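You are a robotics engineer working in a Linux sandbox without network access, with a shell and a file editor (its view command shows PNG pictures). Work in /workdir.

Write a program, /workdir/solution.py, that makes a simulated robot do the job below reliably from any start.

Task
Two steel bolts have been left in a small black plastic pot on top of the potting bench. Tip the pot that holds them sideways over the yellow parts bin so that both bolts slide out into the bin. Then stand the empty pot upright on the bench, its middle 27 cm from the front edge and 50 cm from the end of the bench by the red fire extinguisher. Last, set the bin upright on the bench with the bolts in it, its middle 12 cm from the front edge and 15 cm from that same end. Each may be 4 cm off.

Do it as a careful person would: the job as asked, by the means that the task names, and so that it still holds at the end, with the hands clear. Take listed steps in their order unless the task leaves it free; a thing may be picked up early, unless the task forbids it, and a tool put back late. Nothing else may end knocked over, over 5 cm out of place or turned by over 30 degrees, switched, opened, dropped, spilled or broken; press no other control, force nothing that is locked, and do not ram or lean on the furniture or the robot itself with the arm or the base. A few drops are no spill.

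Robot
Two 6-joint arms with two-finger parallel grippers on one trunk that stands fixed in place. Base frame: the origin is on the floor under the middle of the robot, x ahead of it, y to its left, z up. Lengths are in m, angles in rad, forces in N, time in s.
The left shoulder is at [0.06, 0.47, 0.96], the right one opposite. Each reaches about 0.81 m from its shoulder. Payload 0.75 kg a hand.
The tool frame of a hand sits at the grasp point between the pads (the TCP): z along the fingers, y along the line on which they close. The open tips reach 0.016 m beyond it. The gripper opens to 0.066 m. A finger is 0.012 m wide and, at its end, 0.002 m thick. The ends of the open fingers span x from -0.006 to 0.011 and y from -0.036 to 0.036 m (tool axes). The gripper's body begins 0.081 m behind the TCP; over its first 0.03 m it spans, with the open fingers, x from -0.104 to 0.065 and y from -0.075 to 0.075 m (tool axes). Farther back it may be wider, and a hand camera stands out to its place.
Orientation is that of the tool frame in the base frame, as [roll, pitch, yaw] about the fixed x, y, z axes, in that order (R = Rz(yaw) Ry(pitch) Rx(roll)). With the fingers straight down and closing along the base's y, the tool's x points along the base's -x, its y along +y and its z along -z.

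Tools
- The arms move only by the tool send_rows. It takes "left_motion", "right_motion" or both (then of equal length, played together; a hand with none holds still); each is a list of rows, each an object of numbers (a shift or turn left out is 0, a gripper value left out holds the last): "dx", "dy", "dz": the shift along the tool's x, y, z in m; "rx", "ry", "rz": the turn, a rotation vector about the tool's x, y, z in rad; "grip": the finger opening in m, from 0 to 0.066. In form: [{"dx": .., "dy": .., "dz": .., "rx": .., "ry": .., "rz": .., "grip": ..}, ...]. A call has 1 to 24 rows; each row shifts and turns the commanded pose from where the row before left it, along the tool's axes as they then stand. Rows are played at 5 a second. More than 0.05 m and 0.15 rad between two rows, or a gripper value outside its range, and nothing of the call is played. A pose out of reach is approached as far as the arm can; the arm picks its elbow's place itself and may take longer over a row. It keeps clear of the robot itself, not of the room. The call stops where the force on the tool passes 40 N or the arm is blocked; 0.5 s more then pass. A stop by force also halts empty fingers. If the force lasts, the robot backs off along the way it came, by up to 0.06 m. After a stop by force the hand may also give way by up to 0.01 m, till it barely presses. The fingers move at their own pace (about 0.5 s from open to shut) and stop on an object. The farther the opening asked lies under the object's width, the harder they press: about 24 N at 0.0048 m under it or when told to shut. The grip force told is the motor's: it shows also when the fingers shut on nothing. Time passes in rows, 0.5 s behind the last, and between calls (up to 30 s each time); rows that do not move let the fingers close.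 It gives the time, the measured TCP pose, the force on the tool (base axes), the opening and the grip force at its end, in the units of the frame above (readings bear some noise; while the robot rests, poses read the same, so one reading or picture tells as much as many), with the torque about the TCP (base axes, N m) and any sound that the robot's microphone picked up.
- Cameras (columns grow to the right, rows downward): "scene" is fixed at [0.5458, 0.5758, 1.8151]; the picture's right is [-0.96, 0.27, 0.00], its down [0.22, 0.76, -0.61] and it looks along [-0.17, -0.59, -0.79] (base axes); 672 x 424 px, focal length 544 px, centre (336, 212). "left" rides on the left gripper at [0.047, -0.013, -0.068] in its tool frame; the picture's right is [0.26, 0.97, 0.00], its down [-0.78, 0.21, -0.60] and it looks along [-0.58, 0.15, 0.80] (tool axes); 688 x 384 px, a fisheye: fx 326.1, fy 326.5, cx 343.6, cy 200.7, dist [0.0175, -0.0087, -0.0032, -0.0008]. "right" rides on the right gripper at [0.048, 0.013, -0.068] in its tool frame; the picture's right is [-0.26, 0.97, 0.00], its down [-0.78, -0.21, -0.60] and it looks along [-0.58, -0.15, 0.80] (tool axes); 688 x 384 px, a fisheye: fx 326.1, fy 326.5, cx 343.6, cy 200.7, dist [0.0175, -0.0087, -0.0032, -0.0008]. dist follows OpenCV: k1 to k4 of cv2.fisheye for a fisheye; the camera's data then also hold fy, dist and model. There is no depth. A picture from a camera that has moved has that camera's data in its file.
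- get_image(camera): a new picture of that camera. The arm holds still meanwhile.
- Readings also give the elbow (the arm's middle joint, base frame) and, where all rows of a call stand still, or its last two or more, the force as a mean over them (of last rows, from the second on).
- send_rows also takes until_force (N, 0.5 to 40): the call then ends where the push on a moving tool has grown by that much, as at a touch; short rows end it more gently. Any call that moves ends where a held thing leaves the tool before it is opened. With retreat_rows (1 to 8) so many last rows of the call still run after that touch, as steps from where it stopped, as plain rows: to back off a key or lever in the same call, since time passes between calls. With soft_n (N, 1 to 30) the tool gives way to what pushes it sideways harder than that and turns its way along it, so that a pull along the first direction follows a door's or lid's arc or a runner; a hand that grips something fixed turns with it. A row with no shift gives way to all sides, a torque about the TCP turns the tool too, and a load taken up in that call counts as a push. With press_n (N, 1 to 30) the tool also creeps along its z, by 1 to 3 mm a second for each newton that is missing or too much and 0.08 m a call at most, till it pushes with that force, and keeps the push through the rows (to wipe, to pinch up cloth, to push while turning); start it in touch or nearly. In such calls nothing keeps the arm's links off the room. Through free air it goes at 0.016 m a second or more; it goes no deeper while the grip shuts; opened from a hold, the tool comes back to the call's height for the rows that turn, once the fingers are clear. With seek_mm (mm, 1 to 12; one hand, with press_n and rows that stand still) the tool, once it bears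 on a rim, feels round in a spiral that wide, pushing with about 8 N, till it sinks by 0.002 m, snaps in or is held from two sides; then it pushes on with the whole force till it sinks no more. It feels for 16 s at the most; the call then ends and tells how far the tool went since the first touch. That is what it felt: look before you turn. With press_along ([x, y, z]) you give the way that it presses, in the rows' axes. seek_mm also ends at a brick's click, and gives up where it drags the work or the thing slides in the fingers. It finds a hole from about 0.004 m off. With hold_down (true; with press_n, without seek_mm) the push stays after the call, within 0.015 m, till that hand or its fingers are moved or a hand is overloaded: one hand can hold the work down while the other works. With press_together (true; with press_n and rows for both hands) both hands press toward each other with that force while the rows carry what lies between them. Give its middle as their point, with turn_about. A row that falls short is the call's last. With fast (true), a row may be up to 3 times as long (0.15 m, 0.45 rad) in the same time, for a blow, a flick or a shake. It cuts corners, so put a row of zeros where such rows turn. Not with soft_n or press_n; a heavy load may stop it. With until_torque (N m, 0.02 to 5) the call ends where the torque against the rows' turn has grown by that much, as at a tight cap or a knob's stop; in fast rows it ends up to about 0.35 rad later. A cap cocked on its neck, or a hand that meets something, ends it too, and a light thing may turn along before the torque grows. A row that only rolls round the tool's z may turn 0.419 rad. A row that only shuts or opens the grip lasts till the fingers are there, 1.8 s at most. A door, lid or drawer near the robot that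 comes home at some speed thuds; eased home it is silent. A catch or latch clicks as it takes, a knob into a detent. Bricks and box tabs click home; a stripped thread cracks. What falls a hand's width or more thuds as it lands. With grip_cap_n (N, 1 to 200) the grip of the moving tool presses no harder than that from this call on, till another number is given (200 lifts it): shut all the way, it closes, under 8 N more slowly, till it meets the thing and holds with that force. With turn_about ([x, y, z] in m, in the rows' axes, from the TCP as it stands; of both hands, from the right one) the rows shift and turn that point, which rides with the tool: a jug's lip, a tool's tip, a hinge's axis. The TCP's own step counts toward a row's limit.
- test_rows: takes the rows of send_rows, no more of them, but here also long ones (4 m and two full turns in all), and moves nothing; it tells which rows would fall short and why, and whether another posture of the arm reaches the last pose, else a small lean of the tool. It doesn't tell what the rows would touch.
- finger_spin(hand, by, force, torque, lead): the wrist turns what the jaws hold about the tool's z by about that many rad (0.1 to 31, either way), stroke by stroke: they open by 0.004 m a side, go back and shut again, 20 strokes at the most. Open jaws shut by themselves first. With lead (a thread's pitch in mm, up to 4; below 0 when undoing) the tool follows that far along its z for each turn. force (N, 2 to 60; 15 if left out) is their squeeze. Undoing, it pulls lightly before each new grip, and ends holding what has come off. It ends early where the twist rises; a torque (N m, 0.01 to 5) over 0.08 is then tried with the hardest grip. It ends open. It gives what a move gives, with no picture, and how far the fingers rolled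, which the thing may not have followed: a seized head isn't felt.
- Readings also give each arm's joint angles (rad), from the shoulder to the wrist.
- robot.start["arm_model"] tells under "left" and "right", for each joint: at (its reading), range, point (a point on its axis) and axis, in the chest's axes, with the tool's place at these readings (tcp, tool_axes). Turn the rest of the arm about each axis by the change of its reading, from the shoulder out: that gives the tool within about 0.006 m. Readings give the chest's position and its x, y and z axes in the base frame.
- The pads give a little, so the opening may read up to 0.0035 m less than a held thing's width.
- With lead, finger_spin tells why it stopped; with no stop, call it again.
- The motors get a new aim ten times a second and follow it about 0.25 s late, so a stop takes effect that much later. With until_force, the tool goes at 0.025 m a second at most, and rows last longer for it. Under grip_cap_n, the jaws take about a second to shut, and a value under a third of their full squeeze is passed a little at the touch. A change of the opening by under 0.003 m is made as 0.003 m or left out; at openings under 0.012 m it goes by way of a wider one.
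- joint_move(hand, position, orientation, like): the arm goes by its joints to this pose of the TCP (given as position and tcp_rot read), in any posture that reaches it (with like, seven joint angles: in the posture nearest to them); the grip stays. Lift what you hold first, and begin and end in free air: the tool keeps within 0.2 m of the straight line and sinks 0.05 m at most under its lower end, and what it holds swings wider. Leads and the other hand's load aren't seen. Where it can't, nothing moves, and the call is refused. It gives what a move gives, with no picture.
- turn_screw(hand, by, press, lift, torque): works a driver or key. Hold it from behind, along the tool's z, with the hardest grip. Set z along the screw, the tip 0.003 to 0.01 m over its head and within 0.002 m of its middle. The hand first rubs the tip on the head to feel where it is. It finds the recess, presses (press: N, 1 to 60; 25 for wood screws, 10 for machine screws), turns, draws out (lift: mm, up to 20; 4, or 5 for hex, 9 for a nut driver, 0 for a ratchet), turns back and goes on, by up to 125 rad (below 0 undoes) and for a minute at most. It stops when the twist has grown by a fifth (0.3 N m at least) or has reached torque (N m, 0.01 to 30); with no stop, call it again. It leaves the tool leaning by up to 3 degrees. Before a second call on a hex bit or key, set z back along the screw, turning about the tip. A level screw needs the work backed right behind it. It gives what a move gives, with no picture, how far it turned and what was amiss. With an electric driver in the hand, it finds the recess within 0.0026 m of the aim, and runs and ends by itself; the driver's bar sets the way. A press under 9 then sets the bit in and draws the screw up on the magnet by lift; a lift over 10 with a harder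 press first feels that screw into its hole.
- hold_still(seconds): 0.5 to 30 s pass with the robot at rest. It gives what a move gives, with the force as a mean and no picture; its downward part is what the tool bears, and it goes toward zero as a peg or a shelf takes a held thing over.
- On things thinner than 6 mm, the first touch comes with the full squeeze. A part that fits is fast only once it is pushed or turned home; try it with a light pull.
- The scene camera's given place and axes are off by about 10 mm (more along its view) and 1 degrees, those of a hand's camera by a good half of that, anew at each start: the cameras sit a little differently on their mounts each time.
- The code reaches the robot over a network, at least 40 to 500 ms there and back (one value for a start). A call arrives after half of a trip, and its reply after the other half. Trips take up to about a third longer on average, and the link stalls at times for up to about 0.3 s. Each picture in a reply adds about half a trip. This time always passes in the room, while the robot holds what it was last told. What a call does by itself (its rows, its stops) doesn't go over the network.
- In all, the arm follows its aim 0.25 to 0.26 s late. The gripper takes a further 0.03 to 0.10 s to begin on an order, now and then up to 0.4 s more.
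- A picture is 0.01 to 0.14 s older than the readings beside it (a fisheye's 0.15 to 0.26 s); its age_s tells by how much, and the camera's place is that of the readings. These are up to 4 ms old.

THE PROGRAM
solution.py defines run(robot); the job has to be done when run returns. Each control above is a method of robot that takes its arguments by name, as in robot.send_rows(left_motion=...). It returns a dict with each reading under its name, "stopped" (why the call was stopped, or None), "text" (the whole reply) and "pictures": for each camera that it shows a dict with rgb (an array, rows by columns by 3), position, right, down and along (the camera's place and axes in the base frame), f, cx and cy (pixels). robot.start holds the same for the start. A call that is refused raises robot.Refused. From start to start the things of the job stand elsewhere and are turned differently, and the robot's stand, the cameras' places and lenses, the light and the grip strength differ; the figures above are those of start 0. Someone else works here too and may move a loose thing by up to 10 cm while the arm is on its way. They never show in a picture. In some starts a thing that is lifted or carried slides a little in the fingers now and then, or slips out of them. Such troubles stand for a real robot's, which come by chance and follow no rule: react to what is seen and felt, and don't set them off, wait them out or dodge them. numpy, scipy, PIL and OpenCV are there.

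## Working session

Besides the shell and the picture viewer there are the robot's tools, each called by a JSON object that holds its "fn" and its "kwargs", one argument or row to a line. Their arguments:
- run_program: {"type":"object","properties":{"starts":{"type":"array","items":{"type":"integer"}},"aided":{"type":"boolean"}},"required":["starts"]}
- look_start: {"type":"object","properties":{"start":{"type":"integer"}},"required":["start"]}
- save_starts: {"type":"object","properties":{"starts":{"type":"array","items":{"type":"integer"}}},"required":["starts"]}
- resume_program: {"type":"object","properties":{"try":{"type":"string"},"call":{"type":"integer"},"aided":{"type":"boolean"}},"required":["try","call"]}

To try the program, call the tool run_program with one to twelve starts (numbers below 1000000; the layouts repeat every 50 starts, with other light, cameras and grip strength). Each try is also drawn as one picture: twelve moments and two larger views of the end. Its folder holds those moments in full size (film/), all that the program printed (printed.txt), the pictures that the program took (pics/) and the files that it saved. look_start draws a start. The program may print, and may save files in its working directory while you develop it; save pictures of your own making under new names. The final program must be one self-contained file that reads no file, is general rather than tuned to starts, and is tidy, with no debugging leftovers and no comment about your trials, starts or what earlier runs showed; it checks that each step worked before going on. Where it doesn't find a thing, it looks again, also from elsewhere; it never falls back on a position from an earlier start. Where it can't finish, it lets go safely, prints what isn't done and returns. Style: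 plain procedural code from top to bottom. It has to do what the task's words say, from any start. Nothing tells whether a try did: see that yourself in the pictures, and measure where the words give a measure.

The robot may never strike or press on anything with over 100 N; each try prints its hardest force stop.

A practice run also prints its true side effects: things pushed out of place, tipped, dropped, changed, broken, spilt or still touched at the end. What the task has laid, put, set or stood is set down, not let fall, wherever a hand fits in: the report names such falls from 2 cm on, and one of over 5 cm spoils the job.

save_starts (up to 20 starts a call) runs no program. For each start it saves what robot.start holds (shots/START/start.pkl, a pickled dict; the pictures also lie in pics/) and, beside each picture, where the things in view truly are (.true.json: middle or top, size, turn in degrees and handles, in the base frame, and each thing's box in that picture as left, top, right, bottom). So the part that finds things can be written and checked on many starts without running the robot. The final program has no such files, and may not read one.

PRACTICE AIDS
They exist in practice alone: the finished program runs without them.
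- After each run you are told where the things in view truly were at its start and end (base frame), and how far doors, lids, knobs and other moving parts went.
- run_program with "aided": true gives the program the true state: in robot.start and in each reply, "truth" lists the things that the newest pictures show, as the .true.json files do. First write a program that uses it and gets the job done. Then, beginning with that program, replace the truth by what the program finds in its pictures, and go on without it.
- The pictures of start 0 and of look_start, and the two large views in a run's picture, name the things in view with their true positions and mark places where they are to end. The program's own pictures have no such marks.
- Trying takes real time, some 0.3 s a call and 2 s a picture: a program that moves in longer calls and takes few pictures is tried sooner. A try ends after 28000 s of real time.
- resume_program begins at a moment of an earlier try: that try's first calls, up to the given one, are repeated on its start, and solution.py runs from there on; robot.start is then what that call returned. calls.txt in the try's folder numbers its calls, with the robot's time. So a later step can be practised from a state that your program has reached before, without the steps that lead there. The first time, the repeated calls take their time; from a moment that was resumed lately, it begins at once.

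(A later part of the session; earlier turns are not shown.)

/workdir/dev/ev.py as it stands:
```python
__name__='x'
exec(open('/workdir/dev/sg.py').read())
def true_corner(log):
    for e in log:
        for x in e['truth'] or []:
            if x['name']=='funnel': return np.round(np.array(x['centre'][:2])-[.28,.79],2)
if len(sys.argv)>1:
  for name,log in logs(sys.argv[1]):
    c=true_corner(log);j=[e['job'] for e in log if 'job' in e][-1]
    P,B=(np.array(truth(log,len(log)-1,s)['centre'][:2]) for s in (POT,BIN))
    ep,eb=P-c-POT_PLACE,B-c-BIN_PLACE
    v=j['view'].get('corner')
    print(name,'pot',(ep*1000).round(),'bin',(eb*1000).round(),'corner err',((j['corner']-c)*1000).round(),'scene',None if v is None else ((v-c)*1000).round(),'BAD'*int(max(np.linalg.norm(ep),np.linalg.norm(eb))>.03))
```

```bash
cd /workdir; cat dev/p2_plan.py
```

```text
# ---------------------------------------------------------------- planning

def pinch(shape, outward, along, slant, slide=0.0):
    """The tool's pose, in a thing's frame, for pinching the wall that faces outward.

    The fingers lean by the slant within the wall's plane and point along (+1 or -1) that wall.
    """
    half_width, half_length, radius = shape["rim"]
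    normal = level(outward)
    tangent = along * np.cross(UP, normal)
    wall_up = np.cos(shape["taper"]) * UP + np.sin(shape["taper"]) * normal
    z = np.sin(slant) * tangent - np.cos(slant) * wall_up
    x = np.cos(slant) * tangent + np.sin(slant) * wall_up
    distance = np.abs(normal) @ [half_width, half_length, 0.0] + radius - 0.002
    return pose(np.stack([x, np.cross(z, x), z], 1), distance * normal + slide * tangent - shape["pinch"] * wall_up)


def room(job, path, opening, things, load=None):
    """The least distance of the hand and its load, along a path, from things and from the far part of the bench."""
    points = np.vstack([finger_points(opening), palm_points()] + ([] if load is None else [load]))
    points = carried(path, points).reshape(-1, 3)
    far = np.maximum(job["corner"][1] + FREE_LENGTH - points[:, 1], points[:, 2] - BENCH_HEIGHT - 0.15).min()
    return min([far + 0.02] + [gap(shape, job[shape["name"]], points) for shape in things])


def merit(arm_ease, clearance):
    """One figure for a plan, below zero where it can't be carried out safely."""
    return min(arm_ease - 0.08, 12 * (clearance - 0.008), 0.3)


def station_merit(job, hand, shape, frame, hold, lift):
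    """The merit of pinching, or letting go of, a thing that stands in this pose.

    Just above the thing the hand moves straight up and down; higher up it may be drawn in.
    """
    arm, other = job["arms"][hand], BIN if shape is POT else POT
    column = raised(frame @ hold, np.linspace(0, lift, 5))
    column[2:] = drawn_in(arm, column[2:])
    palm = carried(column[0], palm_points())
    clearance = min(room(job, column, OPEN, [other]), gap(shape, frame, palm) + 0.01,
                    palm[:, 2].min() - BENCH_HEIGHT)
    return merit(ease(arm, column), clearance)


def lift_needed(job, path, hold):
    """How far each of these tool poses has to be raised for hand and pot to pass just above the bin and the bench."""
    points = carried(path, np.vstack([carried(np.linalg.inv(hold), body_points(POT)), palm_points()]))
    aside = np.maximum(side_distance(BIN, job["bin"], points) - 0.025, 0)
    floor = np.maximum(job["bin"][2, 3] - 1.5 * aside, BENCH_HEIGHT)
    return (floor - points[..., 2]).max(axis=1) + POUR_CLEARANCE


def pot_transit(job, hold, begin, end):
    """Tool poses that carry the pot between two poses clear of the bin, or None if it would tip on the way."""
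    path = joint_path(job["arms"]["left"], begin, end)
    upright = (path @ np.linalg.inv(hold))[:, 2, 2]
    if upright.min() < min(upright[0], upright[-1], 0.8) - 0.1:
        return None
    return raised(path, np.maximum(lift_needed(job, path, hold) + HEADROOM, 0))


def pot_stations(job, place, hold, begin=None):
    """Poses of the pot at a place, turned for various headings of the hand, with their merits, best first.

    With a tool pose to begin from, they have to be reached from it with the pot in hand.
    """
    outward = bearing(place - job["arms"]["left"]["shoulder"][:2])
    options = []
    for offset in np.radians([-50, -40, -30, -20, 20, 30, 40, 50]):
        frame = standing(POT, place, outward + offset - bearing(hold[:3, 2]))
        value = station_merit(job, "left", POT, frame, hold, HOVER + 0.02) - 0.05 * abs(offset)
        if begin is not None and pot_transit(job, hold, begin, raised(frame @ hold, HOVER)) is None:
            value = -1.0
        options.append((value, frame))
    return sorted(options, key=lambda option: -option[0])


def tipping_path(job, hold, lip_bearing, offset, slide, tilts):
    """Tool poses that tip the held pot over the bin, the bearings in which it pours, and its lip's heights.

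    The hand keeps its heading, the lip stays just short of the spot where the bolts are to land, and
    everything passes a little above the bin's rim.
    """
    landing = job["bin"][:3, 3] + slide * job["bin"][:3, 1]
    tipped = turn("y", tilts) @ turn("z", -lip_bearing)
    heading = bearing(landing - job["arms"]["left"]["shoulder"]) + offset
    flow = heading - bearing(tipped @ hold[:3, 2])
    tipped = turn("z", flow) @ tipped
    path = pose(tipped, landing - POUR_LEAD * level(flow) - tipped @ (POT["rim"][2] * level(lip_bearing))) @ hold
    lift = lift_needed(job, path, hold)
    return raised(path, lift), flow, lift


def plan_tipping(job, hold, begin, last_tilt):
    """The best way from a lifted pose over the bin and through the tipping: merit, approach, tipping path."""
    tilts = np.linspace(np.radians(65), last_tilt, 9)
    sliding = np.argmin(np.abs(tilts - np.radians(103)))
    arm, along = job["arms"]["left"], np.sign(hold[1, 2])
    options = []
    for lip, offset, slide in itertools.product(np.radians([145, 160, 175, 190, 205]),
                                                np.radians([-45, -35, -25, 25, 35, 45]), (0.0, -0.025, 0.025)):
        path, flow, lift = tipping_path(job, hold, along * lip, offset, slide, tilts)
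        value = merit(ease(arm, np.concatenate([path, drawn_in(arm, raised(path[::-1], HEADROOM))])), 1.0)
        lengthwise = abs(level(flow[sliding]) @ job["bin"][:3, 1])
        options.append((value + 0.1 * lengthwise - 3 * abs(slide) - 4 * lift[sliding], value, path))
    for _, value, path in sorted(options, key=lambda option: -option[0]):
        approach = pot_transit(job, hold, begin, raised(path[0], HEADROOM)) if value > 0 else None
        if approach is not None:
            return value, approach, path
    return -1.0, None, None


def plan_pot_move(job, place, last_tilt):
    """The best hold for lifting the pot, tipping it if a tilt is given, and standing it at a place.

    Flatter fingers reach farther but hold less squarely, so they are the last resort. Once lifted, the pot
    seats itself so that the fingers stand a little steeper in it.
    Gives the merit, the hold and the pose of the pot that goes with it.
    """
    best = (0.0, None, None)
    for (slant, cap), along in itertools.product(((45, 0.3), (55, 0.005)), (-1, 1)):
        hold = pinch(POT, 0.0, along, np.radians(slant), 0.004)
        seated = pinch(POT, 0.0, along, np.radians(slant - 7))
        for value, frame in pot_stations(job, job["pot"][:2, 3], hold):
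            value, tool = min(value, cap), raised(frame @ hold, HOVER)
            if value > best[0] and last_tilt:
                tipping, _, path = plan_tipping(job, seated, tool, last_tilt)
                value, tool = min(value, tipping), raised(path[0], HEADROOM) if tipping > 0 else tool
            if value > best[0]:
                value = min(value, pot_stations(job, place, hold, tool)[0][0])
            if value > best[0]:
                best = (value, hold, frame)
    return best


def plan_bin_move(job, hand, place):
    """The best hold on the bin for carrying it to a place: merit, hold, the bin's pose there."""
    arm = job["arms"][hand]
    best = (0.0, None, None)
    for wall, along, slant, slide in itertools.product(range(4), (1, -1), np.radians([-15, 0, 15, 25, 35, 45]),
                                                       (0.0, -0.02)):
        hold = pinch(BIN, wall * np.pi / 2, along, slant, slide)
        take = station_merit(job, hand, BIN, job["bin"], hold, 0.06)
        cost = 0.08 * (wall % 2) + 2 * abs(slide) + 0.03 * abs(slant - 0.4)
        if take * (1 - cost / 0.3) <= best[0]:
            continue
        load = carried(np.linalg.inv(hold), body_points(BIN))
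        for spin in np.radians([0, -15, 15, -30, 30, -50, 50, -70, 70]):
            frame = standing(BIN, place, bearing(job["bin"][:3, 0]) + spin)
            path = slide_path(job["bin"], frame, BIN_LIFT) @ hold
            value = min(take, station_merit(job, hand, BIN, frame, hold, 0.06),
                        merit(ease(arm, path), room(job, path, 0.0, [POT], load) + 0.015))
            value *= 1 - (cost + 0.03 * abs(spin)) / 0.3
            if value > best[0]:
                best = (value, hold, frame)
    return best


def slide_path(begin, end, height):
    """Poses of an upright thing on a straight, level way between two poses."""
    part = np.linspace(0, 1, 9)
    spin = wrapped(bearing(end[:3, 0]) - bearing(begin[:3, 0]))
    return raised(pose(turn("z", part * spin) @ begin[:3, :3],
                       begin[:3, 3] + part[:, None] * (end[:3, 3] - begin[:3, 3])), height)


def pot_room(job, place):
    """The gap between the bin and the pot if it stood at a place."""
    return side_distance(BIN, job["bin"], np.append(place, 0.0)) - POT["rim"][2]


def footing(job):
    """How much farther from the bench's edges the bin stands than it needs to."""
    return (job["bin"][:2, 3] - job["corner"]).min() - EDGE_MARGIN


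def outlook(job, place, last_tilt):
    """The merit of the rest of the job with the bin standing where it does."""
    later = plan_bin_move(dict(job, pot=standing(POT, place, 0.0)), "right", job["corner"] + BIN_PLACE)[0]
    return min(plan_pot_move(job, place, last_tilt)[0], later + 0.05, 5 * pot_room(job, place), 10 * footing(job))
```

```bash
cd /workdir; cat dev/p3_main.py
```

```text
# ---------------------------------------------------------------- finding the bench and the things

def look_down(job, hands, spot, height, headings=COMPASS, lengthwise=None):
    """A picture from above a spot, as straight down as one of the hands can manage; None if neither reaches.

    The hand prefers to head along the lengthwise direction, so that a long thing shows between its fingers.
    """
    views = (((26, 42), 0.0), ((48,), 0.035), ((56,), 0.08), ((64,), 0.13))
    for (slants, short), hand in itertools.product(views, hands):
        arm, lens = job["arms"][hand], job["lens"][hand][:3, 3]
        joints = inverse(arm, job["aim"][hand])[0]
        options = []
        for heading, slant in itertools.product(headings, np.radians(slants)):
            rotation = turn("z", heading) @ turn("y", -slant) @ turn("x", np.pi)
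            eye = np.append(spot, BENCH_HEIGHT + height) - short * level(heading) + lens[1] * rotation[:, 1]
            tool = pose(rotation, eye - rotation @ lens)
            value = min(ease(arm, tool[None]), 0.25)
            cost = 0.3 * slant + 0.02 * np.abs(inverse(arm, tool)[0] - joints).max()
            if lengthwise is not None:
                cost -= 0.2 * (level(heading) @ lengthwise) ** 2
            if value > 0.1:
                options.append((value - cost, tool))
        if options:
            call_up(job, hand, max(options, key=lambda option: option[0])[1])
            return snap(job, hand)
    return None


def nearer_first(spot):
    return HANDS if spot[1] > -0.08 else HANDS[::-1]


def overview(job):
    """What the scene camera shows clearly with both arms out of the way: the bench's corner, the pot, the bin."""
    park(job, HANDS)
    picture = snap(job, "scene")
    found = {shape["name"]: detect(picture, shape, *SEARCH_AREA) for shape in (POT, BIN)}
    found["corner"] = find_corner(picture, *CORNER_AREA)
    return {name: value for name, (value, share) in found.items() if share > 0.45}


def measure_corner(job):
    """Find the bench's front right corner with the right hand's camera."""
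    low, high = np.array(CORNER_AREA)
    spots = [low + part * (high - low) for part in ([0.5, 0.5], [0.5, 0.8], [0.8, 0.4], [0.3, 0.3])]
    if "corner" in job["view"]:
        spots.insert(0, job["view"]["corner"])
    for spot in spots:
        for _ in range(3):
            picture = look_down(job, ["right"], spot + 0.02, 0.23, np.radians(np.arange(15, 76, 10)))
            corner, share = (None, 0.0) if picture is None else find_corner(picture, spot - 0.13, spot + 0.13)
            if share < 0.6:
                break
            if np.linalg.norm(corner - spot) < 0.035:
                job["corner"] = corner
                return
            spot = corner
    raise Unfinished("the bench's corner by the fire extinguisher wasn't found")


def note_bolts(job, picture, shape, frame):
    """Count the bolts in a thing. One that has been seen in the bin stays there, even if a later view hides it."""
    known = job["bolts"]["bin"] if shape is BIN and job["tips"] else 0
    job["bolts"][shape["name"]] = max(known, count_bolts(picture, shape, frame))


def measure_thing(job, shape):
    """Find the pot or the bin with a hand's camera: where it was last seen, or else anywhere on the bench."""
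    name = shape["name"]
    guesses = [known[name] for known in (job["view"], job) if name in known]
    guesses += [standing(shape, job["corner"] + [x, y], np.pi / 2) for x in (0.14, 0.3) for y in (0.55, 0.35, 0.15)]
    for guess in guesses:
        for _ in range(3):
            spot = guess[:2, 3]
            picture = look_down(job, nearer_first(spot), spot, LOOK_HEIGHT,
                                lengthwise=guess[:3, 1] if shape is BIN else None)
            if picture is None:
                break
            guess, share = detect(picture, shape, np.maximum(spot - 0.16, job["corner"]), spot + 0.16,
                                  (-0.012, 0.004, 0.02))
            if share < 0.45:
                break
            if np.linalg.norm(guess[:2, 3] - spot) < 0.045:
                job[name] = standing(shape, guess[:2, 3], bearing(guess[:3, 0]))
                note_bolts(job, picture, shape, guess)
                return
    raise Unfinished(f"the {name} wasn't found standing on the bench")


def recount(job):
    """Look into the bin from other sides as long as a bolt that has left the pot doesn't show in it."""
    spot = job["bin"][:2, 3]
    for headings in COMPASS.reshape(4, -1):
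        if not job["tips"] or job["bolts"]["pot"] or job["bolts"]["bin"] == 2:
            return
        picture = look_down(job, nearer_first(spot), spot, LOOK_HEIGHT, headings, job["bin"][:3, 1])
        frame, share = (None, 0.0) if picture is None else find_again(picture, BIN, job["bin"])
        if share > 0.3:
            note_bolts(job, picture, BIN, frame)


def displacement(shape, first, second):
    """How far apart two poses of a standing thing are, counting a turn of the bin by its ends."""
    spin = wrapped(2 * (bearing(first[:3, 0]) - bearing(second[:3, 0]))) / 2
    return np.linalg.norm(first[:2, 3] - second[:2, 3]) + shape["rim"][1] * abs(spin)


def take_stock(job, handled):
    """Measure the things just handled and any others that have moved, till the scene camera shows all at rest."""
    for _ in range(4):
        before, job["view"] = job["view"], overview(job)
        for shape in (BIN, POT):
            old, new = before.get(shape["name"]), job["view"].get(shape["name"])
            if shape not in handled and old is not None and (new is None or displacement(shape, old, new) > 0.012):
                handled = handled + [shape]
        if not handled:
            return
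        for shape in handled:
            measure_thing(job, shape)
        recount(job)
        handled = []


def goal(job, shape, place):
    """Where a thing is to stand: by the hands' measures, averaged with the scene camera's where it has one."""
    name, view = shape["name"], job["view"]
    if name in view and "corner" in view:
        difference = job[name][:2, 3] - job["corner"] - (view[name][:2, 3] - view["corner"])
        if np.linalg.norm(difference) < 0.035:
            return job["corner"] + place + difference / 2
    return job["corner"] + place


def misplacement(job, shape, place):
    return np.linalg.norm(job[shape["name"]][:2, 3] - goal(job, shape, place))


# ---------------------------------------------------------------- taking up and setting down

def sight(job, hand, shape, hold, allowance):
    """Correct the pose of the thing under the hand from the hand's picture, with its height as seen at the hold."""
    name = shape["name"]
    old = job[name]
    frame, share = find_again(snap(job, hand), shape, old)
    if share < 0.24 or displacement(shape, old, frame) > allowance:
        raise Setback(f"the {name} isn't where it was")
    spin = wrapped(2 * (bearing(frame[:3, 0]) - bearing(old[:3, 0]))) / 2 if shape is BIN else 0.0
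    job[name] = standing(shape, frame[:2, 3], bearing(old[:3, 0]) + spin)
    height = frame[2, 3] - frame[:2, 2] @ job[name][:2, :3] @ hold[:3, 3]
    job[name][2, 3] += np.clip(height - job[name][2, 3], -0.025, 0.025)


def check_bin_stays(job, allowance=0.018):
    """Make sure from the scene camera that the bin hasn't been moved while the hand's camera can't tell."""
    before = job["view"].get("bin")
    if before is None:
        return
    picture = snap(job, "scene")
    frame, share = detect(picture, BIN, before[:2, 3] - 0.13, before[:2, 3] + 0.13)
    if share > 0.2 and displacement(BIN, before, frame) > allowance \
            and match(picture, BIN, frame) > match(picture, BIN, before) + 0.1:
        job["bin"] = standing(BIN, job["bin"][:2, 3] + frame[:2, 3] - before[:2, 3], bearing(frame[:3, 0]))
        raise Setback("the bin has been moved")


def take(job, hand, shape, hold):
    """Come down on a thing's wall with open fingers, looking on the way, and pinch it."""
    name = shape["name"]
    call_up(job, hand, raised(job[name] @ hold, HOVER))
    offset = np.zeros(3)
    heights, allowances = ((0.065, 0.027, 0.0), (0.035, 0.022, 0.015)) if shape is POT else \
        ((0.075, 0.042, 0.0), (0.04, 0.025, 0.02))
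    for height, allowance in zip(heights, allowances):
        sight(job, hand, shape, hold, allowance)
        target = raised(job[name] @ hold, height)
        follow(job, hand, shifted(target, offset), stride=0.02)
        offset = home_in(job, hand, target, 0.006 if height > 0.03 else 0.003, 2 if height else 1)
    job["load"] = {"hand": hand, "shape": shape, "hold": hold}
    job["settled"][name] = False
    set_grip(job, hand, 0.0)


def lift(job, hand, height):
    """Raise what the hand holds by a height. Gives how far the arm hangs below its aim."""
    target = raised(measured(job, hand), height)
    follow(job, hand, raised(job["aim"][hand], height + 0.015), stride=0.02)
    return max(home_in(job, hand, target, 0.008, 1)[2], 0.0)


def check_hold(job):
    """Measure how the pot sits in the fingers. Tells whether it could be seen to sit well."""
    hold, share = find_held_pot(snap(job, "left"), job["load"]["hold"])
    if share < 0.3 or abs(np.linalg.norm(hold[:2, 3]) - POT["rim"][2]) > 0.022:
        return False
    job["load"]["hold"] = hold
    return hold[2, 3] < -0.002


def release(job, hand):
    job["load"] = None
    set_grip(job, hand, 0.04)
    follow(job, hand, raised(job["aim"][hand], 0.07), stride=0.015)


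def set_down(job, hand):
    """Lower what the hand holds till the bench bears it, and let go."""
    free_force = 15.0
    for _ in range(20):
        height = measured(job, hand)[2, 3]
        follow(job, hand, raised(job["aim"][hand], -0.008), stride=0.004)
        sunk, force = height - measured(job, hand)[2, 3], job["reading"][hand + "_contact_force"][2]
        if sunk < 0.003 and force > free_force + 3:
            break
        if sunk > 0.005:
            free_force = force
    follow(job, hand, raised(job["aim"][hand], 0.008), stride=0.004)
    job["settled"][job["load"]["shape"]["name"]] = True
    release(job, hand)


def stand_pot(job, place):
    """Carry the held pot to a place and stand it there upright."""
    for last in (False, True):
        hold = job["load"]["hold"]
        value, frame = pot_stations(job, place, hold, job["aim"]["left"])[0]
        if value <= -1:
            raise Setback("the pot can't be carried to its place")
        follow(job, "left", pot_transit(job, hold, job["aim"]["left"], raised(frame @ hold, HOVER)),
               stride=0.035, twist=0.12)
        if not last:
            check_hold(job)
    target = raised(frame @ hold, 0.03)
    follow(job, "left", raised(target, 0.015), stride=0.025)
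    home_in(job, "left", target, 0.006)
    held = measured(job, "left") @ np.linalg.inv(hold)
    if held[2, 2] < np.cos(0.25) or np.linalg.norm(held[:3, 3] - frame[:3, 3]) > 0.07:
        raise Setback("the pot hasn't arrived upright above its place")
    set_down(job, "left")


def let_go(job):
    """After a setback: stand down what a hand still holds, and free the fingers."""
    for attempt in range(3):
        try:
            load = job["load"]
            if load and not pinching(job, load["hand"]):
                release(job, load["hand"])
            elif load and load["shape"] is POT and attempt < 2:
                places = [job["pot"][:2, 3], job["corner"] + POT_PLACE, job["corner"] + [0.12, 0.6]]
                stand_pot(job, max(places, key=lambda place: min(pot_room(job, place), 0.04)))
            elif load:
                set_down(job, load["hand"])
            park(job, HANDS)
            return
        except (Setback, job["robot"].Refused) as trouble:
            print("Setback:", trouble)


# ---------------------------------------------------------------- the steps of the job

def move_bin(job, hands, place):
    """Carry the bin, upright and just above the bench, to a place."""
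    (value, hold, frame), hand = max(((plan_bin_move(job, hand, place), hand) for hand in hands),
                                     key=lambda option: option[0][0])
    if value <= 0:
        raise Unfinished("no hand can get a hold on the bin")
    take(job, hand, BIN, hold)
    check_bin_stays(job, 0.03)
    frame[2, 3] = job["bin"][2, 3]
    sag = lift(job, hand, BIN_LIFT)
    follow(job, hand, slide_path(job["bin"], frame, BIN_LIFT + sag) @ hold, stride=0.025, twist=0.1)
    home_in(job, hand, raised(frame @ hold, BIN_LIFT), 0.006)
    set_down(job, hand)


def make_room(job, place, last_tilt):
    """Move the bin to the middle of the bench if it stands badly for the pot's step. Tells whether it did."""
    best = (outlook(job, place, last_tilt) - job["doubt"], None, None)
    if best[0] > 0.08:
        return False
    for hand, y in itertools.product(HANDS, (-0.06, -0.03, 0.0, 0.03)):
        middle = np.array([job["corner"][0] + 0.115, y])
        value, _, frame = plan_bin_move(job, hand, middle)
        if value > 0:
            value = min(value + 0.1, outlook(dict(job, bin=frame), place, last_tilt)) - 0.03
            best = max(best, (value, hand, middle), key=lambda option: option[0])
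    if best[1]:
        job["doubt"] = 0.0
        move_bin(job, [best[1]], best[2])
    return best[1] is not None


def tip_pot(job, sag, last_tilt):
    """Bring the lifted pot over the bin, tip it slowly past the level and tip it back."""
    if not check_hold(job) and job["strict"]:
        raise Setback("the pot doesn't sit well in the fingers")
    value, approach, path = plan_tipping(job, job["load"]["hold"], job["aim"]["left"], last_tilt)
    if value <= 0:
        job["doubt"] += 0.15
        raise Setback("the pot can't be tipped over the bin with this hold")
    check_bin_stays(job)
    follow(job, "left", approach, stride=0.035, twist=0.12)
    check_bin_stays(job)
    follow(job, "left", raised(path[:3], sag), twist=0.06)
    offset = home_in(job, "left", path[2], 0.006)
    check_bin_stays(job)
    follow(job, "left", shifted(path[3:], offset), twist=0.035)
    job["reading"] = job["robot"].hold_still(seconds=1.0)
    job["tips"] += 1
    follow(job, "left", raised(path[::-1], HEADROOM))


def move_pot(job, place, last_tilt):
    """Take the pot, tip it over the bin if a tilt is given, and stand it at a place."""
    value, hold, frame = plan_pot_move(job, place, last_tilt)
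    if value <= 0 or pot_room(job, place) < 0.005 or (last_tilt and footing(job) < -0.015):
        raise Unfinished("the left hand can't get the pot to where it has to go")
    job["pot"] = frame
    take(job, "left", POT, hold)
    sag = lift(job, "left", CARRY_HEIGHT)
    if last_tilt:
        tip_pot(job, sag, last_tilt)
    stand_pot(job, place)


def steps_left(job):
    """The steps that the latest measures don't show as done, in their order. A thing that fell isn't set down."""
    tolerance = 0.02 if job["strict"] else 0.03
    done = {TIP: (job["tips"] > 0 and job["bolts"]["pot"] == 0) or (job["tips"] > 1 and job["bolts"]["bin"] == 2),
            STAND: job["settled"]["pot"] and misplacement(job, POT, POT_PLACE) < tolerance,
            SET: job["settled"]["bin"] and misplacement(job, BIN, BIN_PLACE) < tolerance}
    return [step for step in done if not done[step]]


def do_step(job, step):
    """Try a step once. Gives the things that have to be measured afterwards."""
    if step == SET:
        move_bin(job, HANDS[::-1], goal(job, BIN, BIN_PLACE))
        return [BIN]
    place = goal(job, POT, POT_PLACE)
    last_tilt = np.radians(140 if job["tips"] else 125) if step == TIP else None
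    if make_room(job, place, last_tilt):
        return [BIN]
    move_pot(job, place, last_tilt)
    return [POT, BIN] if last_tilt else [POT]


def work(job):
    """Measure, do the first step that is still open, and measure again, till none is left or the tries run out."""
    handled = [BIN, POT]
    for tries_left in range(12, -1, -1):
        job["strict"] = tries_left > 7
        try:
            if "corner" not in job:
                job["view"] = overview(job)
                measure_corner(job)
            take_stock(job, handled)
            job["open"] = steps_left(job)
            if not job["open"] or not tries_left:
                return
            handled = do_step(job, job["open"][0])
        except Setback as trouble:
            print("Setback:", trouble)
            let_go(job)
            handled = [POT, BIN]


def run(robot):
    start = robot.start
    job = {"robot": robot, "reading": start, "load": None, "tips": 0, "bolts": {}, "open": [TIP, STAND, SET],
           "settled": {"pot": True, "bin": True}, "doubt": 0.0,
           "arms": {hand: arm_geometry(start, hand) for hand in HANDS},
           "mount": {hand: (0.42, np.zeros(3)) for hand in HANDS}}
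    job["aim"] = {hand: measured(job, hand) for hand in HANDS}
    job["lens"] = {hand: np.linalg.inv(job["aim"][hand]) @ camera_pose(start["pictures"][hand]) for hand in HANDS}
    try:
        work(job)
    except (Unfinished, robot.Refused) as trouble:
        print("Giving up:", trouble)
    let_go(job)
    for step in job["open"]:
        print("Not done, or not confirmed:", step)
    if TIP not in job["open"] and job["bolts"]["bin"] < 2:
        print(f"Not confirmed: the pot is empty, but only {job['bolts']['bin']} of the 2 bolts can be seen in the bin")
    elif not job["open"]:
        print("Done: both bolts are in the bin, and the pot and the bin stand at their places")
```

```bash
cd /workdir/dev; ls ../runs | tail -5; python ev.py '022*'; python pd.py '022*'
```

```text
022_start1017
022_start1018
022_start1019
022_start1020
022_start1021
022_start1005 pot [8. 2.] bin [3. 3.] corner err [2. 7.] scene [-12. -32.] 
022_start1010 pot [-1.  0.] bin [-6. 10.] corner err [-10.   0.] scene [-4. 10.] 
022_start1012 pot [1. 5.] bin [7. 2.] corner err [ 4. -3.] scene [196.  12.] 
022_start1013 pot [7. 5.] bin [8. 3.] corner err [-1. -4.] scene [19. 31.] 
022_start1014 pot [ -2. -11.] bin [  9. -10.] corner err [ -5. -20.] scene [-7. -9.] 
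022_start1015 pot [ 3. -1.] bin [ 0. 11.] corner err [2. 8.] scene [-8. -9.] 
022_start1016 pot [-4.  2.] bin [-3. -5.] corner err [-7. -4.] scene [-24.   5.] 
022_start1017 pot [8. 2.] bin [0. 9.] corner err [-7.  1.] scene [6. 2.] 
022_start1018 pot [ 2. -5.] bin [-1.  0.] corner err [-2. -7.] scene [-18.  -4.] 
022_start1019 pot [10. -4.] bin [ 4. -5.] corner err [ 1. -1.] scene [-25. 193.] 
022_start1020 pot [  5. -12.] bin [ -5. -14.] corner err [ -5. -15.] scene [  6. 164.] 
022_start1021 pot [-7. -5.] bin [ 0. 13.] corner err [ 0. -5.] scene [14. -5.] 
022 1005 a-1 dz-17 lean -7 depth 10 r47 fwd  6 F  7 w11.2>7.9 t0>7>8 yaw+1 held d11 rot[-3. -4. -3.] s0.52
022 1010 a+1 dz -8 lean  0 depth 11 r47 fwd  6 F  7 w 8.0>6.8 t0>6>7 yaw+11 held d13 rot[-0. -5.  2.] s0.52
022 1012 a-1 dz -3 lean -3 depth 12 r46 fwd  2 F  7 w 8.7>8.4 t0>4>2 yaw+2 held d14 rot[-2. -4. -2.] s0.46
022 1013 a-1 dz -8 lean -3 depth 12 r44 fwd  5 F  6 w12.9>8.7 t0>6>8 yaw+6 held d17 rot[-2. -5. -2.] s0.46
022 1014 a-1 dz -1 lean -2 depth 12 r47 fwd  4 F  6 w 7.0>3.5 t0>5>13 yaw+2 held d9 rot[ -5. -15.  -3.] s0.56
022 1015 a-1 dz -4 lean -1 depth 12 r46 fwd  4 F  6 w 9.3>9.0 t0>3>2 yaw+1 held d11 rot[ 1. -3.  0.] s0.56
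022 1016 a+1 dz -3 lean  0 depth 10 r-1 fwd 46 F  6 w11.5>8.7 t0>3>4 yaw+0 held d10 rot[ 1. -6. -2.] s0.52
022 1017 a-1 dz -3 lean  1 depth 10 r47 fwd  5 F  7 w 9.6>8.6 t0>3>3 yaw+3 held d6 rot[ 1. -6. -0.] s0.35
022 1018 a+1 dz -0 lean  2 depth 11 r-20 fwd 42 F  6 w 8.0>7.0 t0>2>5 yaw-3 held d12 rot[-1. -2. -1.] s0.44
022 1019 a-1 dz -3 lean -4 depth  9 r-3 fwd-46 F  6 w 9.7>7.6 t0>3>3 yaw-3 held d9 rot[-1. -8. -2.] s0.58
022 1020 a-1 dz -6 lean -2 depth 12 r45 fwd  5 F  7 w10.5>8.8 t0>4>2 yaw+2 held d13 rot[ 0. -4. -2.] s0.50
022 1021 a-1 dz -9 lean -3 depth 12 r42 fwd-24 F  6 w 9.2>7.6 t0>7>2 yaw+2 held d5 rot[-2. -8. -4.] s0.27
022 1021 a-1 dz -6 lean -4 depth 11 r41 fwd-24 F  6 w10.4>7.0 t0>5>4 yaw-1 held d4 rot[-1. -7. -2.] s0.33
```

{"fn": "run_program", "kwargs": {
  "starts": [1022,1023,1024,1025,1026,1027,1028,1029,1030,1031,1032,1033],
  "aided": true
}}

```text
start 1022: the program ran to its end; ended at 216 s after 114 calls; force stops 0; side effects: none; picture: runs/023_start1022/film.png
truly, at the start (base frame, m): nursery pot middle [0.462, 0.31, 0.926], turned 0.0 degrees; parts bin middle [0.499, 0.124, 0.917], turned 9.0 degrees; medium hex bolt middle [0.461, 0.313, 0.893], turned 26.0 degrees; medium hex bolt middle [0.466, 0.318, 0.902], turned -24.0 degrees
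truly, at the end (base frame, m): nursery pot middle [0.601, 0.206, 0.927], turned -11.0 degrees; parts bin middle [0.439, -0.154, 0.917], turned 3.0 degrees; medium hex bolt middle [0.398, -0.086, 0.911], turned 134.0 degrees; medium hex bolt middle [0.474, -0.103, 0.892], turned -82.0 degrees; measuring jug middle [0.44, 0.65, 0.952], turned -90.0 degrees; funnel middle [0.6, 0.49, 0.942], turned 0.0 degrees
Done: both bolts are in the bin, and the pot and the bin stand at their places
corner [ 0.319 -0.302] tips 1 bolts {'bin': 2, 'pot': 0}

start 1023: the program ran to its end; ended at 162 s after 90 calls; force stops 0; side effects: none; picture: runs/023_start1023/film.png
truly, at the start (base frame, m): nursery pot middle [0.482, 0.203, 0.926], turned 0.0 degrees; parts bin middle [0.465, -0.066, 0.917], turned -2.0 degrees; medium hex bolt middle [0.481, 0.206, 0.893], turned 26.0 degrees; medium hex bolt middle [0.486, 0.211, 0.902], turned -24.0 degrees; measuring jug middle [0.49, 0.6, 0.952], turned -90.0 degrees; funnel middle [0.65, 0.44, 0.942], turned 0.0 degrees; clay pot middle [0.48, 0.8, 0.927], turned 0.0 degrees
truly, at the end (base frame, m): nursery pot middle [0.636, 0.17, 0.927], turned 8.0 degrees; parts bin middle [0.486, -0.192, 0.917], turned -4.0 degrees; medium hex bolt middle [0.516, -0.169, 0.89], turned 106.0 degrees; medium hex bolt middle [0.504, -0.22, 0.892], turned 157.0 degrees; funnel middle [0.65, 0.44, 0.942], turned 0.0 degrees
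Done: both bolts are in the bin, and the pot and the bin stand at their places
corner [ 0.368 -0.343] tips 1 bolts {'bin': 2, 'pot': 0}

start 1024: the program ran to its end; ended at 252 s after 129 calls; force stops 0; side effects: none; picture: runs/023_start1024/film.png
truly, at the start (base frame, m): nursery pot middle [0.512, 0.239, 0.926], turned 0.0 degrees; parts bin middle [0.532, 0.061, 0.917], turned 89.0 degrees; medium hex bolt middle [0.511, 0.242, 0.893], turned 26.0 degrees; medium hex bolt middle [0.516, 0.247, 0.902], turned -24.0 degrees
truly, at the end (base frame, m): nursery pot middle [0.641, 0.15, 0.927], turned 1.0 degrees; parts bin middle [0.496, -0.197, 0.917], turned 87.0 degrees; medium hex bolt middle [0.491, -0.182, 0.89], turned 140.0 degrees; medium hex bolt middle [0.42, -0.234, 0.91], turned 75.0 degrees; funnel middle [0.65, 0.44, 0.942], turned 0.0 degrees
Done: both bolts are in the bin, and the pot and the bin stand at their places
corner [ 0.365 -0.355] tips 1 bolts {'bin': 2, 'pot': 0}

start 1025: the program ran to its end; ended at 165 s after 90 calls; force stops 0; side effects: none; picture: runs/023_start1025/film.png
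truly, at the start (base frame, m): nursery pot middle [0.512, 0.194, 0.926], turned 0.0 degrees; parts bin middle [0.503, 0.051, 0.917], turned 77.0 degrees; medium hex bolt middle [0.511, 0.197, 0.893], turned 26.0 degrees; medium hex bolt middle [0.516, 0.202, 0.902], turned -24.0 degrees; potting bench top top [0.68, 0.77, 0.88], turned 0.0 degrees; measuring jug middle [0.49, 0.65, 0.952], turned -90.0 degrees; funnel middle [0.65, 0.49, 0.942], turned 0.0 degrees
truly, at the end (base frame, m): nursery pot middle [0.64, 0.203, 0.927], turned 7.0 degrees; parts bin middle [0.497, -0.151, 0.917], turned 73.0 degrees; medium hex bolt middle [0.423, -0.125, 0.892], turned 80.0 degrees; medium hex bolt middle [0.435, -0.173, 0.89], turned 170.0 degrees; potting bench top top [0.68, 0.77, 0.88], turned 0.0 degrees; measuring jug middle [0.49, 0.65, 0.952], turned -90.0 degrees; funnel middle [0.65, 0.49, 0.942], turned 0.0 degrees
Done: both bolts are in the bin, and the pot and the bin stand at their places
corner [ 0.365 -0.3  ] tips 1 bolts {'bin': 2, 'pot': 0}

start 1026: the program ran to its end; ended at 184 s after 101 calls; force stops 0; side effects: none; picture: runs/023_start1026/film.png
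truly, at the start (base frame, m): nursery pot middle [0.462, 0.163, 0.926], turned 0.0 degrees; parts bin middle [0.461, -0.097, 0.917], turned 114.0 degrees; medium hex bolt middle [0.461, 0.166, 0.893], turned 26.0 degrees; medium hex bolt middle [0.466, 0.171, 0.902], turned -24.0 degrees; potting bench top top [0.63, 0.72, 0.88], turned 0.0 degrees; measuring jug middle [0.44, 0.6, 0.952], turned -90.0 degrees; funnel middle [0.6, 0.44, 0.942], turned 0.0 degrees; clay pot middle [0.43, 0.8, 0.927], turned 0.0 degrees; plant food cap middle [0.72, 0.58, 1.038], turned -90.0 degrees
truly, at the end (base frame, m): nursery pot middle [0.593, 0.148, 0.927], turned 4.0 degrees; parts bin middle [0.437, -0.202, 0.917], turned 100.0 degrees; medium hex bolt middle [0.385, -0.187, 0.892], turned -31.0 degrees; medium hex bolt middle [0.381, -0.23, 0.892], turned -85.0 degrees; measuring jug middle [0.44, 0.6, 0.952], turned -90.0 degrees; funnel middle [0.6, 0.44, 0.942], turned 0.0 degrees
Done: both bolts are in the bin, and the pot and the bin stand at their places
corner [ 0.315 -0.357] tips 1 bolts {'bin': 2, 'pot': 0}

start 1027: the program ran to its end; ended at 223 s after 98 calls; force stops 0; side effects: none; picture: runs/023_start1027/film.png
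truly, at the start (base frame, m): nursery pot middle [0.472, 0.203, 0.926], turned 0.0 degrees; parts bin middle [0.472, -0.049, 0.917], turned -89.0 degrees; medium hex bolt middle [0.471, 0.206, 0.893], turned 26.0 degrees; medium hex bolt middle [0.476, 0.211, 0.902], turned -24.0 degrees; potting bench top top [0.68, 0.72, 0.88], turned 0.0 degrees; measuring jug middle [0.49, 0.6, 0.952], turned -90.0 degrees; funnel middle [0.65, 0.44, 0.942], turned 0.0 degrees; clay pot middle [0.48, 0.8, 0.927], turned 0.0 degrees
truly, at the end (base frame, m): nursery pot middle [0.645, 0.149, 0.927], turned 16.0 degrees; parts bin middle [0.484, -0.195, 0.917], turned -86.0 degrees; funnel middle [0.65, 0.44, 0.942], turned 0.0 degrees
Done: both bolts are in the bin, and the pot and the bin stand at their places
corner [ 0.372 -0.344] tips 1 bolts {'bin': 2, 'pot': 0}

start 1028: the program ran to its end; ended at 163 s after 95 calls; force stops 0; side effects: none; picture: runs/023_start1028/film.png
truly, at the start (base frame, m): nursery pot middle [0.462, 0.119, 0.926], turned 0.0 degrees; parts bin middle [0.491, -0.071, 0.917], turned -135.0 degrees; medium hex bolt middle [0.461, 0.122, 0.893], turned 26.0 degrees; medium hex bolt middle [0.466, 0.127, 0.902], turned -24.0 degrees; potting bench top top [0.63, 0.67, 0.88], turned 0.0 degrees; measuring jug middle [0.44, 0.55, 0.952], turned -90.0 degrees; clay pot middle [0.43, 0.75, 0.927], turned 0.0 degrees; funnel middle [0.6, 0.39, 0.942], turned 0.0 degrees; plant food cap middle [0.72, 0.53, 1.038], turned -90.0 degrees
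truly, at the end (base frame, m): nursery pot middle [0.587, 0.096, 0.927], turned 1.0 degrees; parts bin middle [0.443, -0.252, 0.917], turned -135.0 degrees; medium hex bolt middle [0.409, -0.235, 0.889], turned 79.0 degrees; medium hex bolt middle [0.44, -0.248, 0.892], turned -108.0 degrees; funnel middle [0.6, 0.39, 0.942], turned 0.0 degrees
Done: both bolts are in the bin, and the pot and the bin stand at their places
corner [ 0.316 -0.406] tips 1 bolts {'bin': 2, 'pot': 0}

start 1029: the program ran to its end; ended at 169 s after 92 calls; force stops 0; side effects: none; picture: runs/023_start1029/film.png
truly, at the start (base frame, m): nursery pot middle [0.462, 0.237, 0.926], turned 0.0 degrees; parts bin middle [0.493, -0.022, 0.917], turned -39.0 degrees; medium hex bolt middle [0.461, 0.24, 0.893], turned 26.0 degrees; medium hex bolt middle [0.466, 0.245, 0.902], turned -24.0 degrees; potting bench top top [0.63, 0.72, 0.88], turned 0.0 degrees; measuring jug middle [0.44, 0.6, 0.952], turned -90.0 degrees; funnel middle [0.6, 0.44, 0.942], turned 0.0 degrees; clay pot middle [0.43, 0.8, 0.927], turned 0.0 degrees
truly, at the end (base frame, m): nursery pot middle [0.589, 0.154, 0.927], turned -4.0 degrees; parts bin middle [0.428, -0.186, 0.917], turned -38.0 degrees; medium hex bolt middle [0.376, -0.207, 0.892], turned 12.0 degrees; medium hex bolt middle [0.411, -0.22, 0.89], turned -115.0 degrees; funnel middle [0.6, 0.44, 0.942], turned 0.0 degrees
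Done: both bolts are in the bin, and the pot and the bin stand at their places
corner [ 0.311 -0.342] tips 1 bolts {'bin': 2, 'pot': 0}

start 1030: the program ran to its end; ended at 157 s after 91 calls; force stops 0; side effects: none; picture: runs/023_start1030/film.png
truly, at the start (base frame, m): nursery pot middle [0.452, 0.203, 0.926], turned 0.0 degrees; parts bin middle [0.441, -0.058, 0.917], turned 171.0 degrees; medium hex bolt middle [0.451, 0.206, 0.893], turned 26.0 degrees; medium hex bolt middle [0.456, 0.211, 0.902], turned -24.0 degrees; potting bench top top [0.68, 0.72, 0.88], turned 0.0 degrees; measuring jug middle [0.49, 0.6, 0.952], turned -90.0 degrees; funnel middle [0.65, 0.44, 0.942], turned 0.0 degrees; clay pot middle [0.48, 0.8, 0.927], turned 0.0 degrees
truly, at the end (base frame, m): nursery pot middle [0.641, 0.144, 0.927], turned 3.0 degrees; parts bin middle [0.493, -0.204, 0.917], turned 166.0 degrees; medium hex bolt middle [0.455, -0.24, 0.89], turned 102.0 degrees; medium hex bolt middle [0.518, -0.249, 0.889], turned 86.0 degrees; funnel middle [0.65, 0.44, 0.942], turned 0.0 degrees
Done: both bolts are in the bin, and the pot and the bin stand at their places
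corner [ 0.368 -0.359] tips 1 bolts {'bin': 2, 'pot': 0}

start 1031: the program ran to its end; ended at 272 s after 138 calls; force stops 0; side effects: none; picture: runs/023_start1031/film.png
truly, at the start (base frame, m): nursery pot middle [0.462, 0.122, 0.926], turned 0.0 degrees; parts bin middle [0.46, -0.16, 0.917], turned -95.0 degrees; medium hex bolt middle [0.461, 0.125, 0.893], turned 26.0 degrees; medium hex bolt middle [0.466, 0.13, 0.902], turned -24.0 degrees; potting bench top top [0.63, 0.67, 0.88], turned 0.0 degrees; measuring jug middle [0.44, 0.55, 0.952], turned -90.0 degrees; funnel middle [0.6, 0.39, 0.942], turned 0.0 degrees; clay pot middle [0.43, 0.75, 0.927], turned 0.0 degrees; plant food cap middle [0.72, 0.53, 1.038], turned -90.0 degrees
truly, at the end (base frame, m): nursery pot middle [0.595, 0.111, 0.927], turned -2.0 degrees; parts bin middle [0.45, -0.235, 0.917], turned -98.0 degrees; medium hex bolt middle [0.396, -0.196, 0.892], turned 150.0 degrees; medium hex bolt middle [0.369, -0.261, 0.91], turned -179.0 degrees; funnel middle [0.6, 0.39, 0.942], turned 0.0 degrees
Setback: the bin isn't where it was
Done: both bolts are in the bin, and the pot and the bin stand at their places
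corner [ 0.318 -0.403] tips 1 bolts {'bin': 2, 'pot': 0}

start 1032: the program ran to its end; ended at 227 s after 127 calls; force stops 0; side effects: none; picture: runs/023_start1032/film.png
truly, at the start (base frame, m): nursery pot middle [0.412, 0.298, 0.926], turned 0.0 degrees; parts bin middle [0.412, 0.028, 0.917], turned 19.0 degrees; medium hex bolt middle [0.411, 0.301, 0.893], turned 26.0 degrees; medium hex bolt middle [0.416, 0.306, 0.902], turned -24.0 degrees; potting bench top top [0.58, 0.77, 0.88], turned 0.0 degrees; measuring jug middle [0.39, 0.65, 0.952], turned -90.0 degrees; funnel middle [0.55, 0.49, 0.942], turned 0.0 degrees; plant food cap middle [0.67, 0.63, 1.038], turned -90.0 degrees
truly, at the end (base frame, m): nursery pot middle [0.548, 0.188, 0.927], turned -49.0 degrees; parts bin middle [0.398, -0.148, 0.917], turned 20.0 degrees; medium hex bolt middle [0.377, -0.075, 0.91], turned -59.0 degrees; medium hex bolt middle [0.379, -0.098, 0.889], turned 23.0 degrees
Setback: the bin has slipped from the fingers
Done: both bolts are in the bin, and the pot and the bin stand at their places
corner [ 0.273 -0.304] tips 1 bolts {'bin': 2, 'pot': 0}

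start 1033: the program ran to its end; ended at 188 s after 105 calls; force stops 0; side effects: none; picture: runs/023_start1033/film.png
truly, at the start (base frame, m): nursery pot middle [0.428, 0.153, 0.926], turned 0.0 degrees; parts bin middle [0.425, -0.044, 0.917], turned 177.0 degrees; medium hex bolt middle [0.427, 0.156, 0.893], turned 26.0 degrees; medium hex bolt middle [0.432, 0.161, 0.902], turned -24.0 degrees; potting bench top top [0.63, 0.67, 0.88], turned 0.0 degrees; measuring jug middle [0.44, 0.55, 0.952], turned -90.0 degrees; clay pot middle [0.43, 0.75, 0.927], turned 0.0 degrees; funnel middle [0.6, 0.39, 0.942], turned 0.0 degrees; plant food cap middle [0.72, 0.53, 1.038], turned -90.0 degrees
truly, at the end (base frame, m): nursery pot middle [0.593, 0.096, 0.927], turned 1.0 degrees; parts bin middle [0.441, -0.253, 0.917], turned 175.0 degrees; medium hex bolt middle [0.438, -0.258, 0.892], turned -13.0 degrees; medium hex bolt middle [0.466, -0.275, 0.892], turned 46.0 degrees; measuring jug middle [0.44, 0.55, 0.952], turned -90.0 degrees; funnel middle [0.6, 0.39, 0.942], turned 0.0 degrees; plant food cap middle [0.72, 0.53, 1.038], turned -90.0 degrees
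  [23 t=40.7] do_step>move_pot>lift>follow stopped in row 7 (left hand): the held thing left the tool; the comman
Setback: stopped in row 7 (left hand): the held thing left the tool; the commanded pose is now the measured one
Done: both bolts are in the bin, and the pot and the bin stand at their places
corner [ 0.318 -0.399] tips 1 bolts {'bin': 2, 'pot': 0}
```

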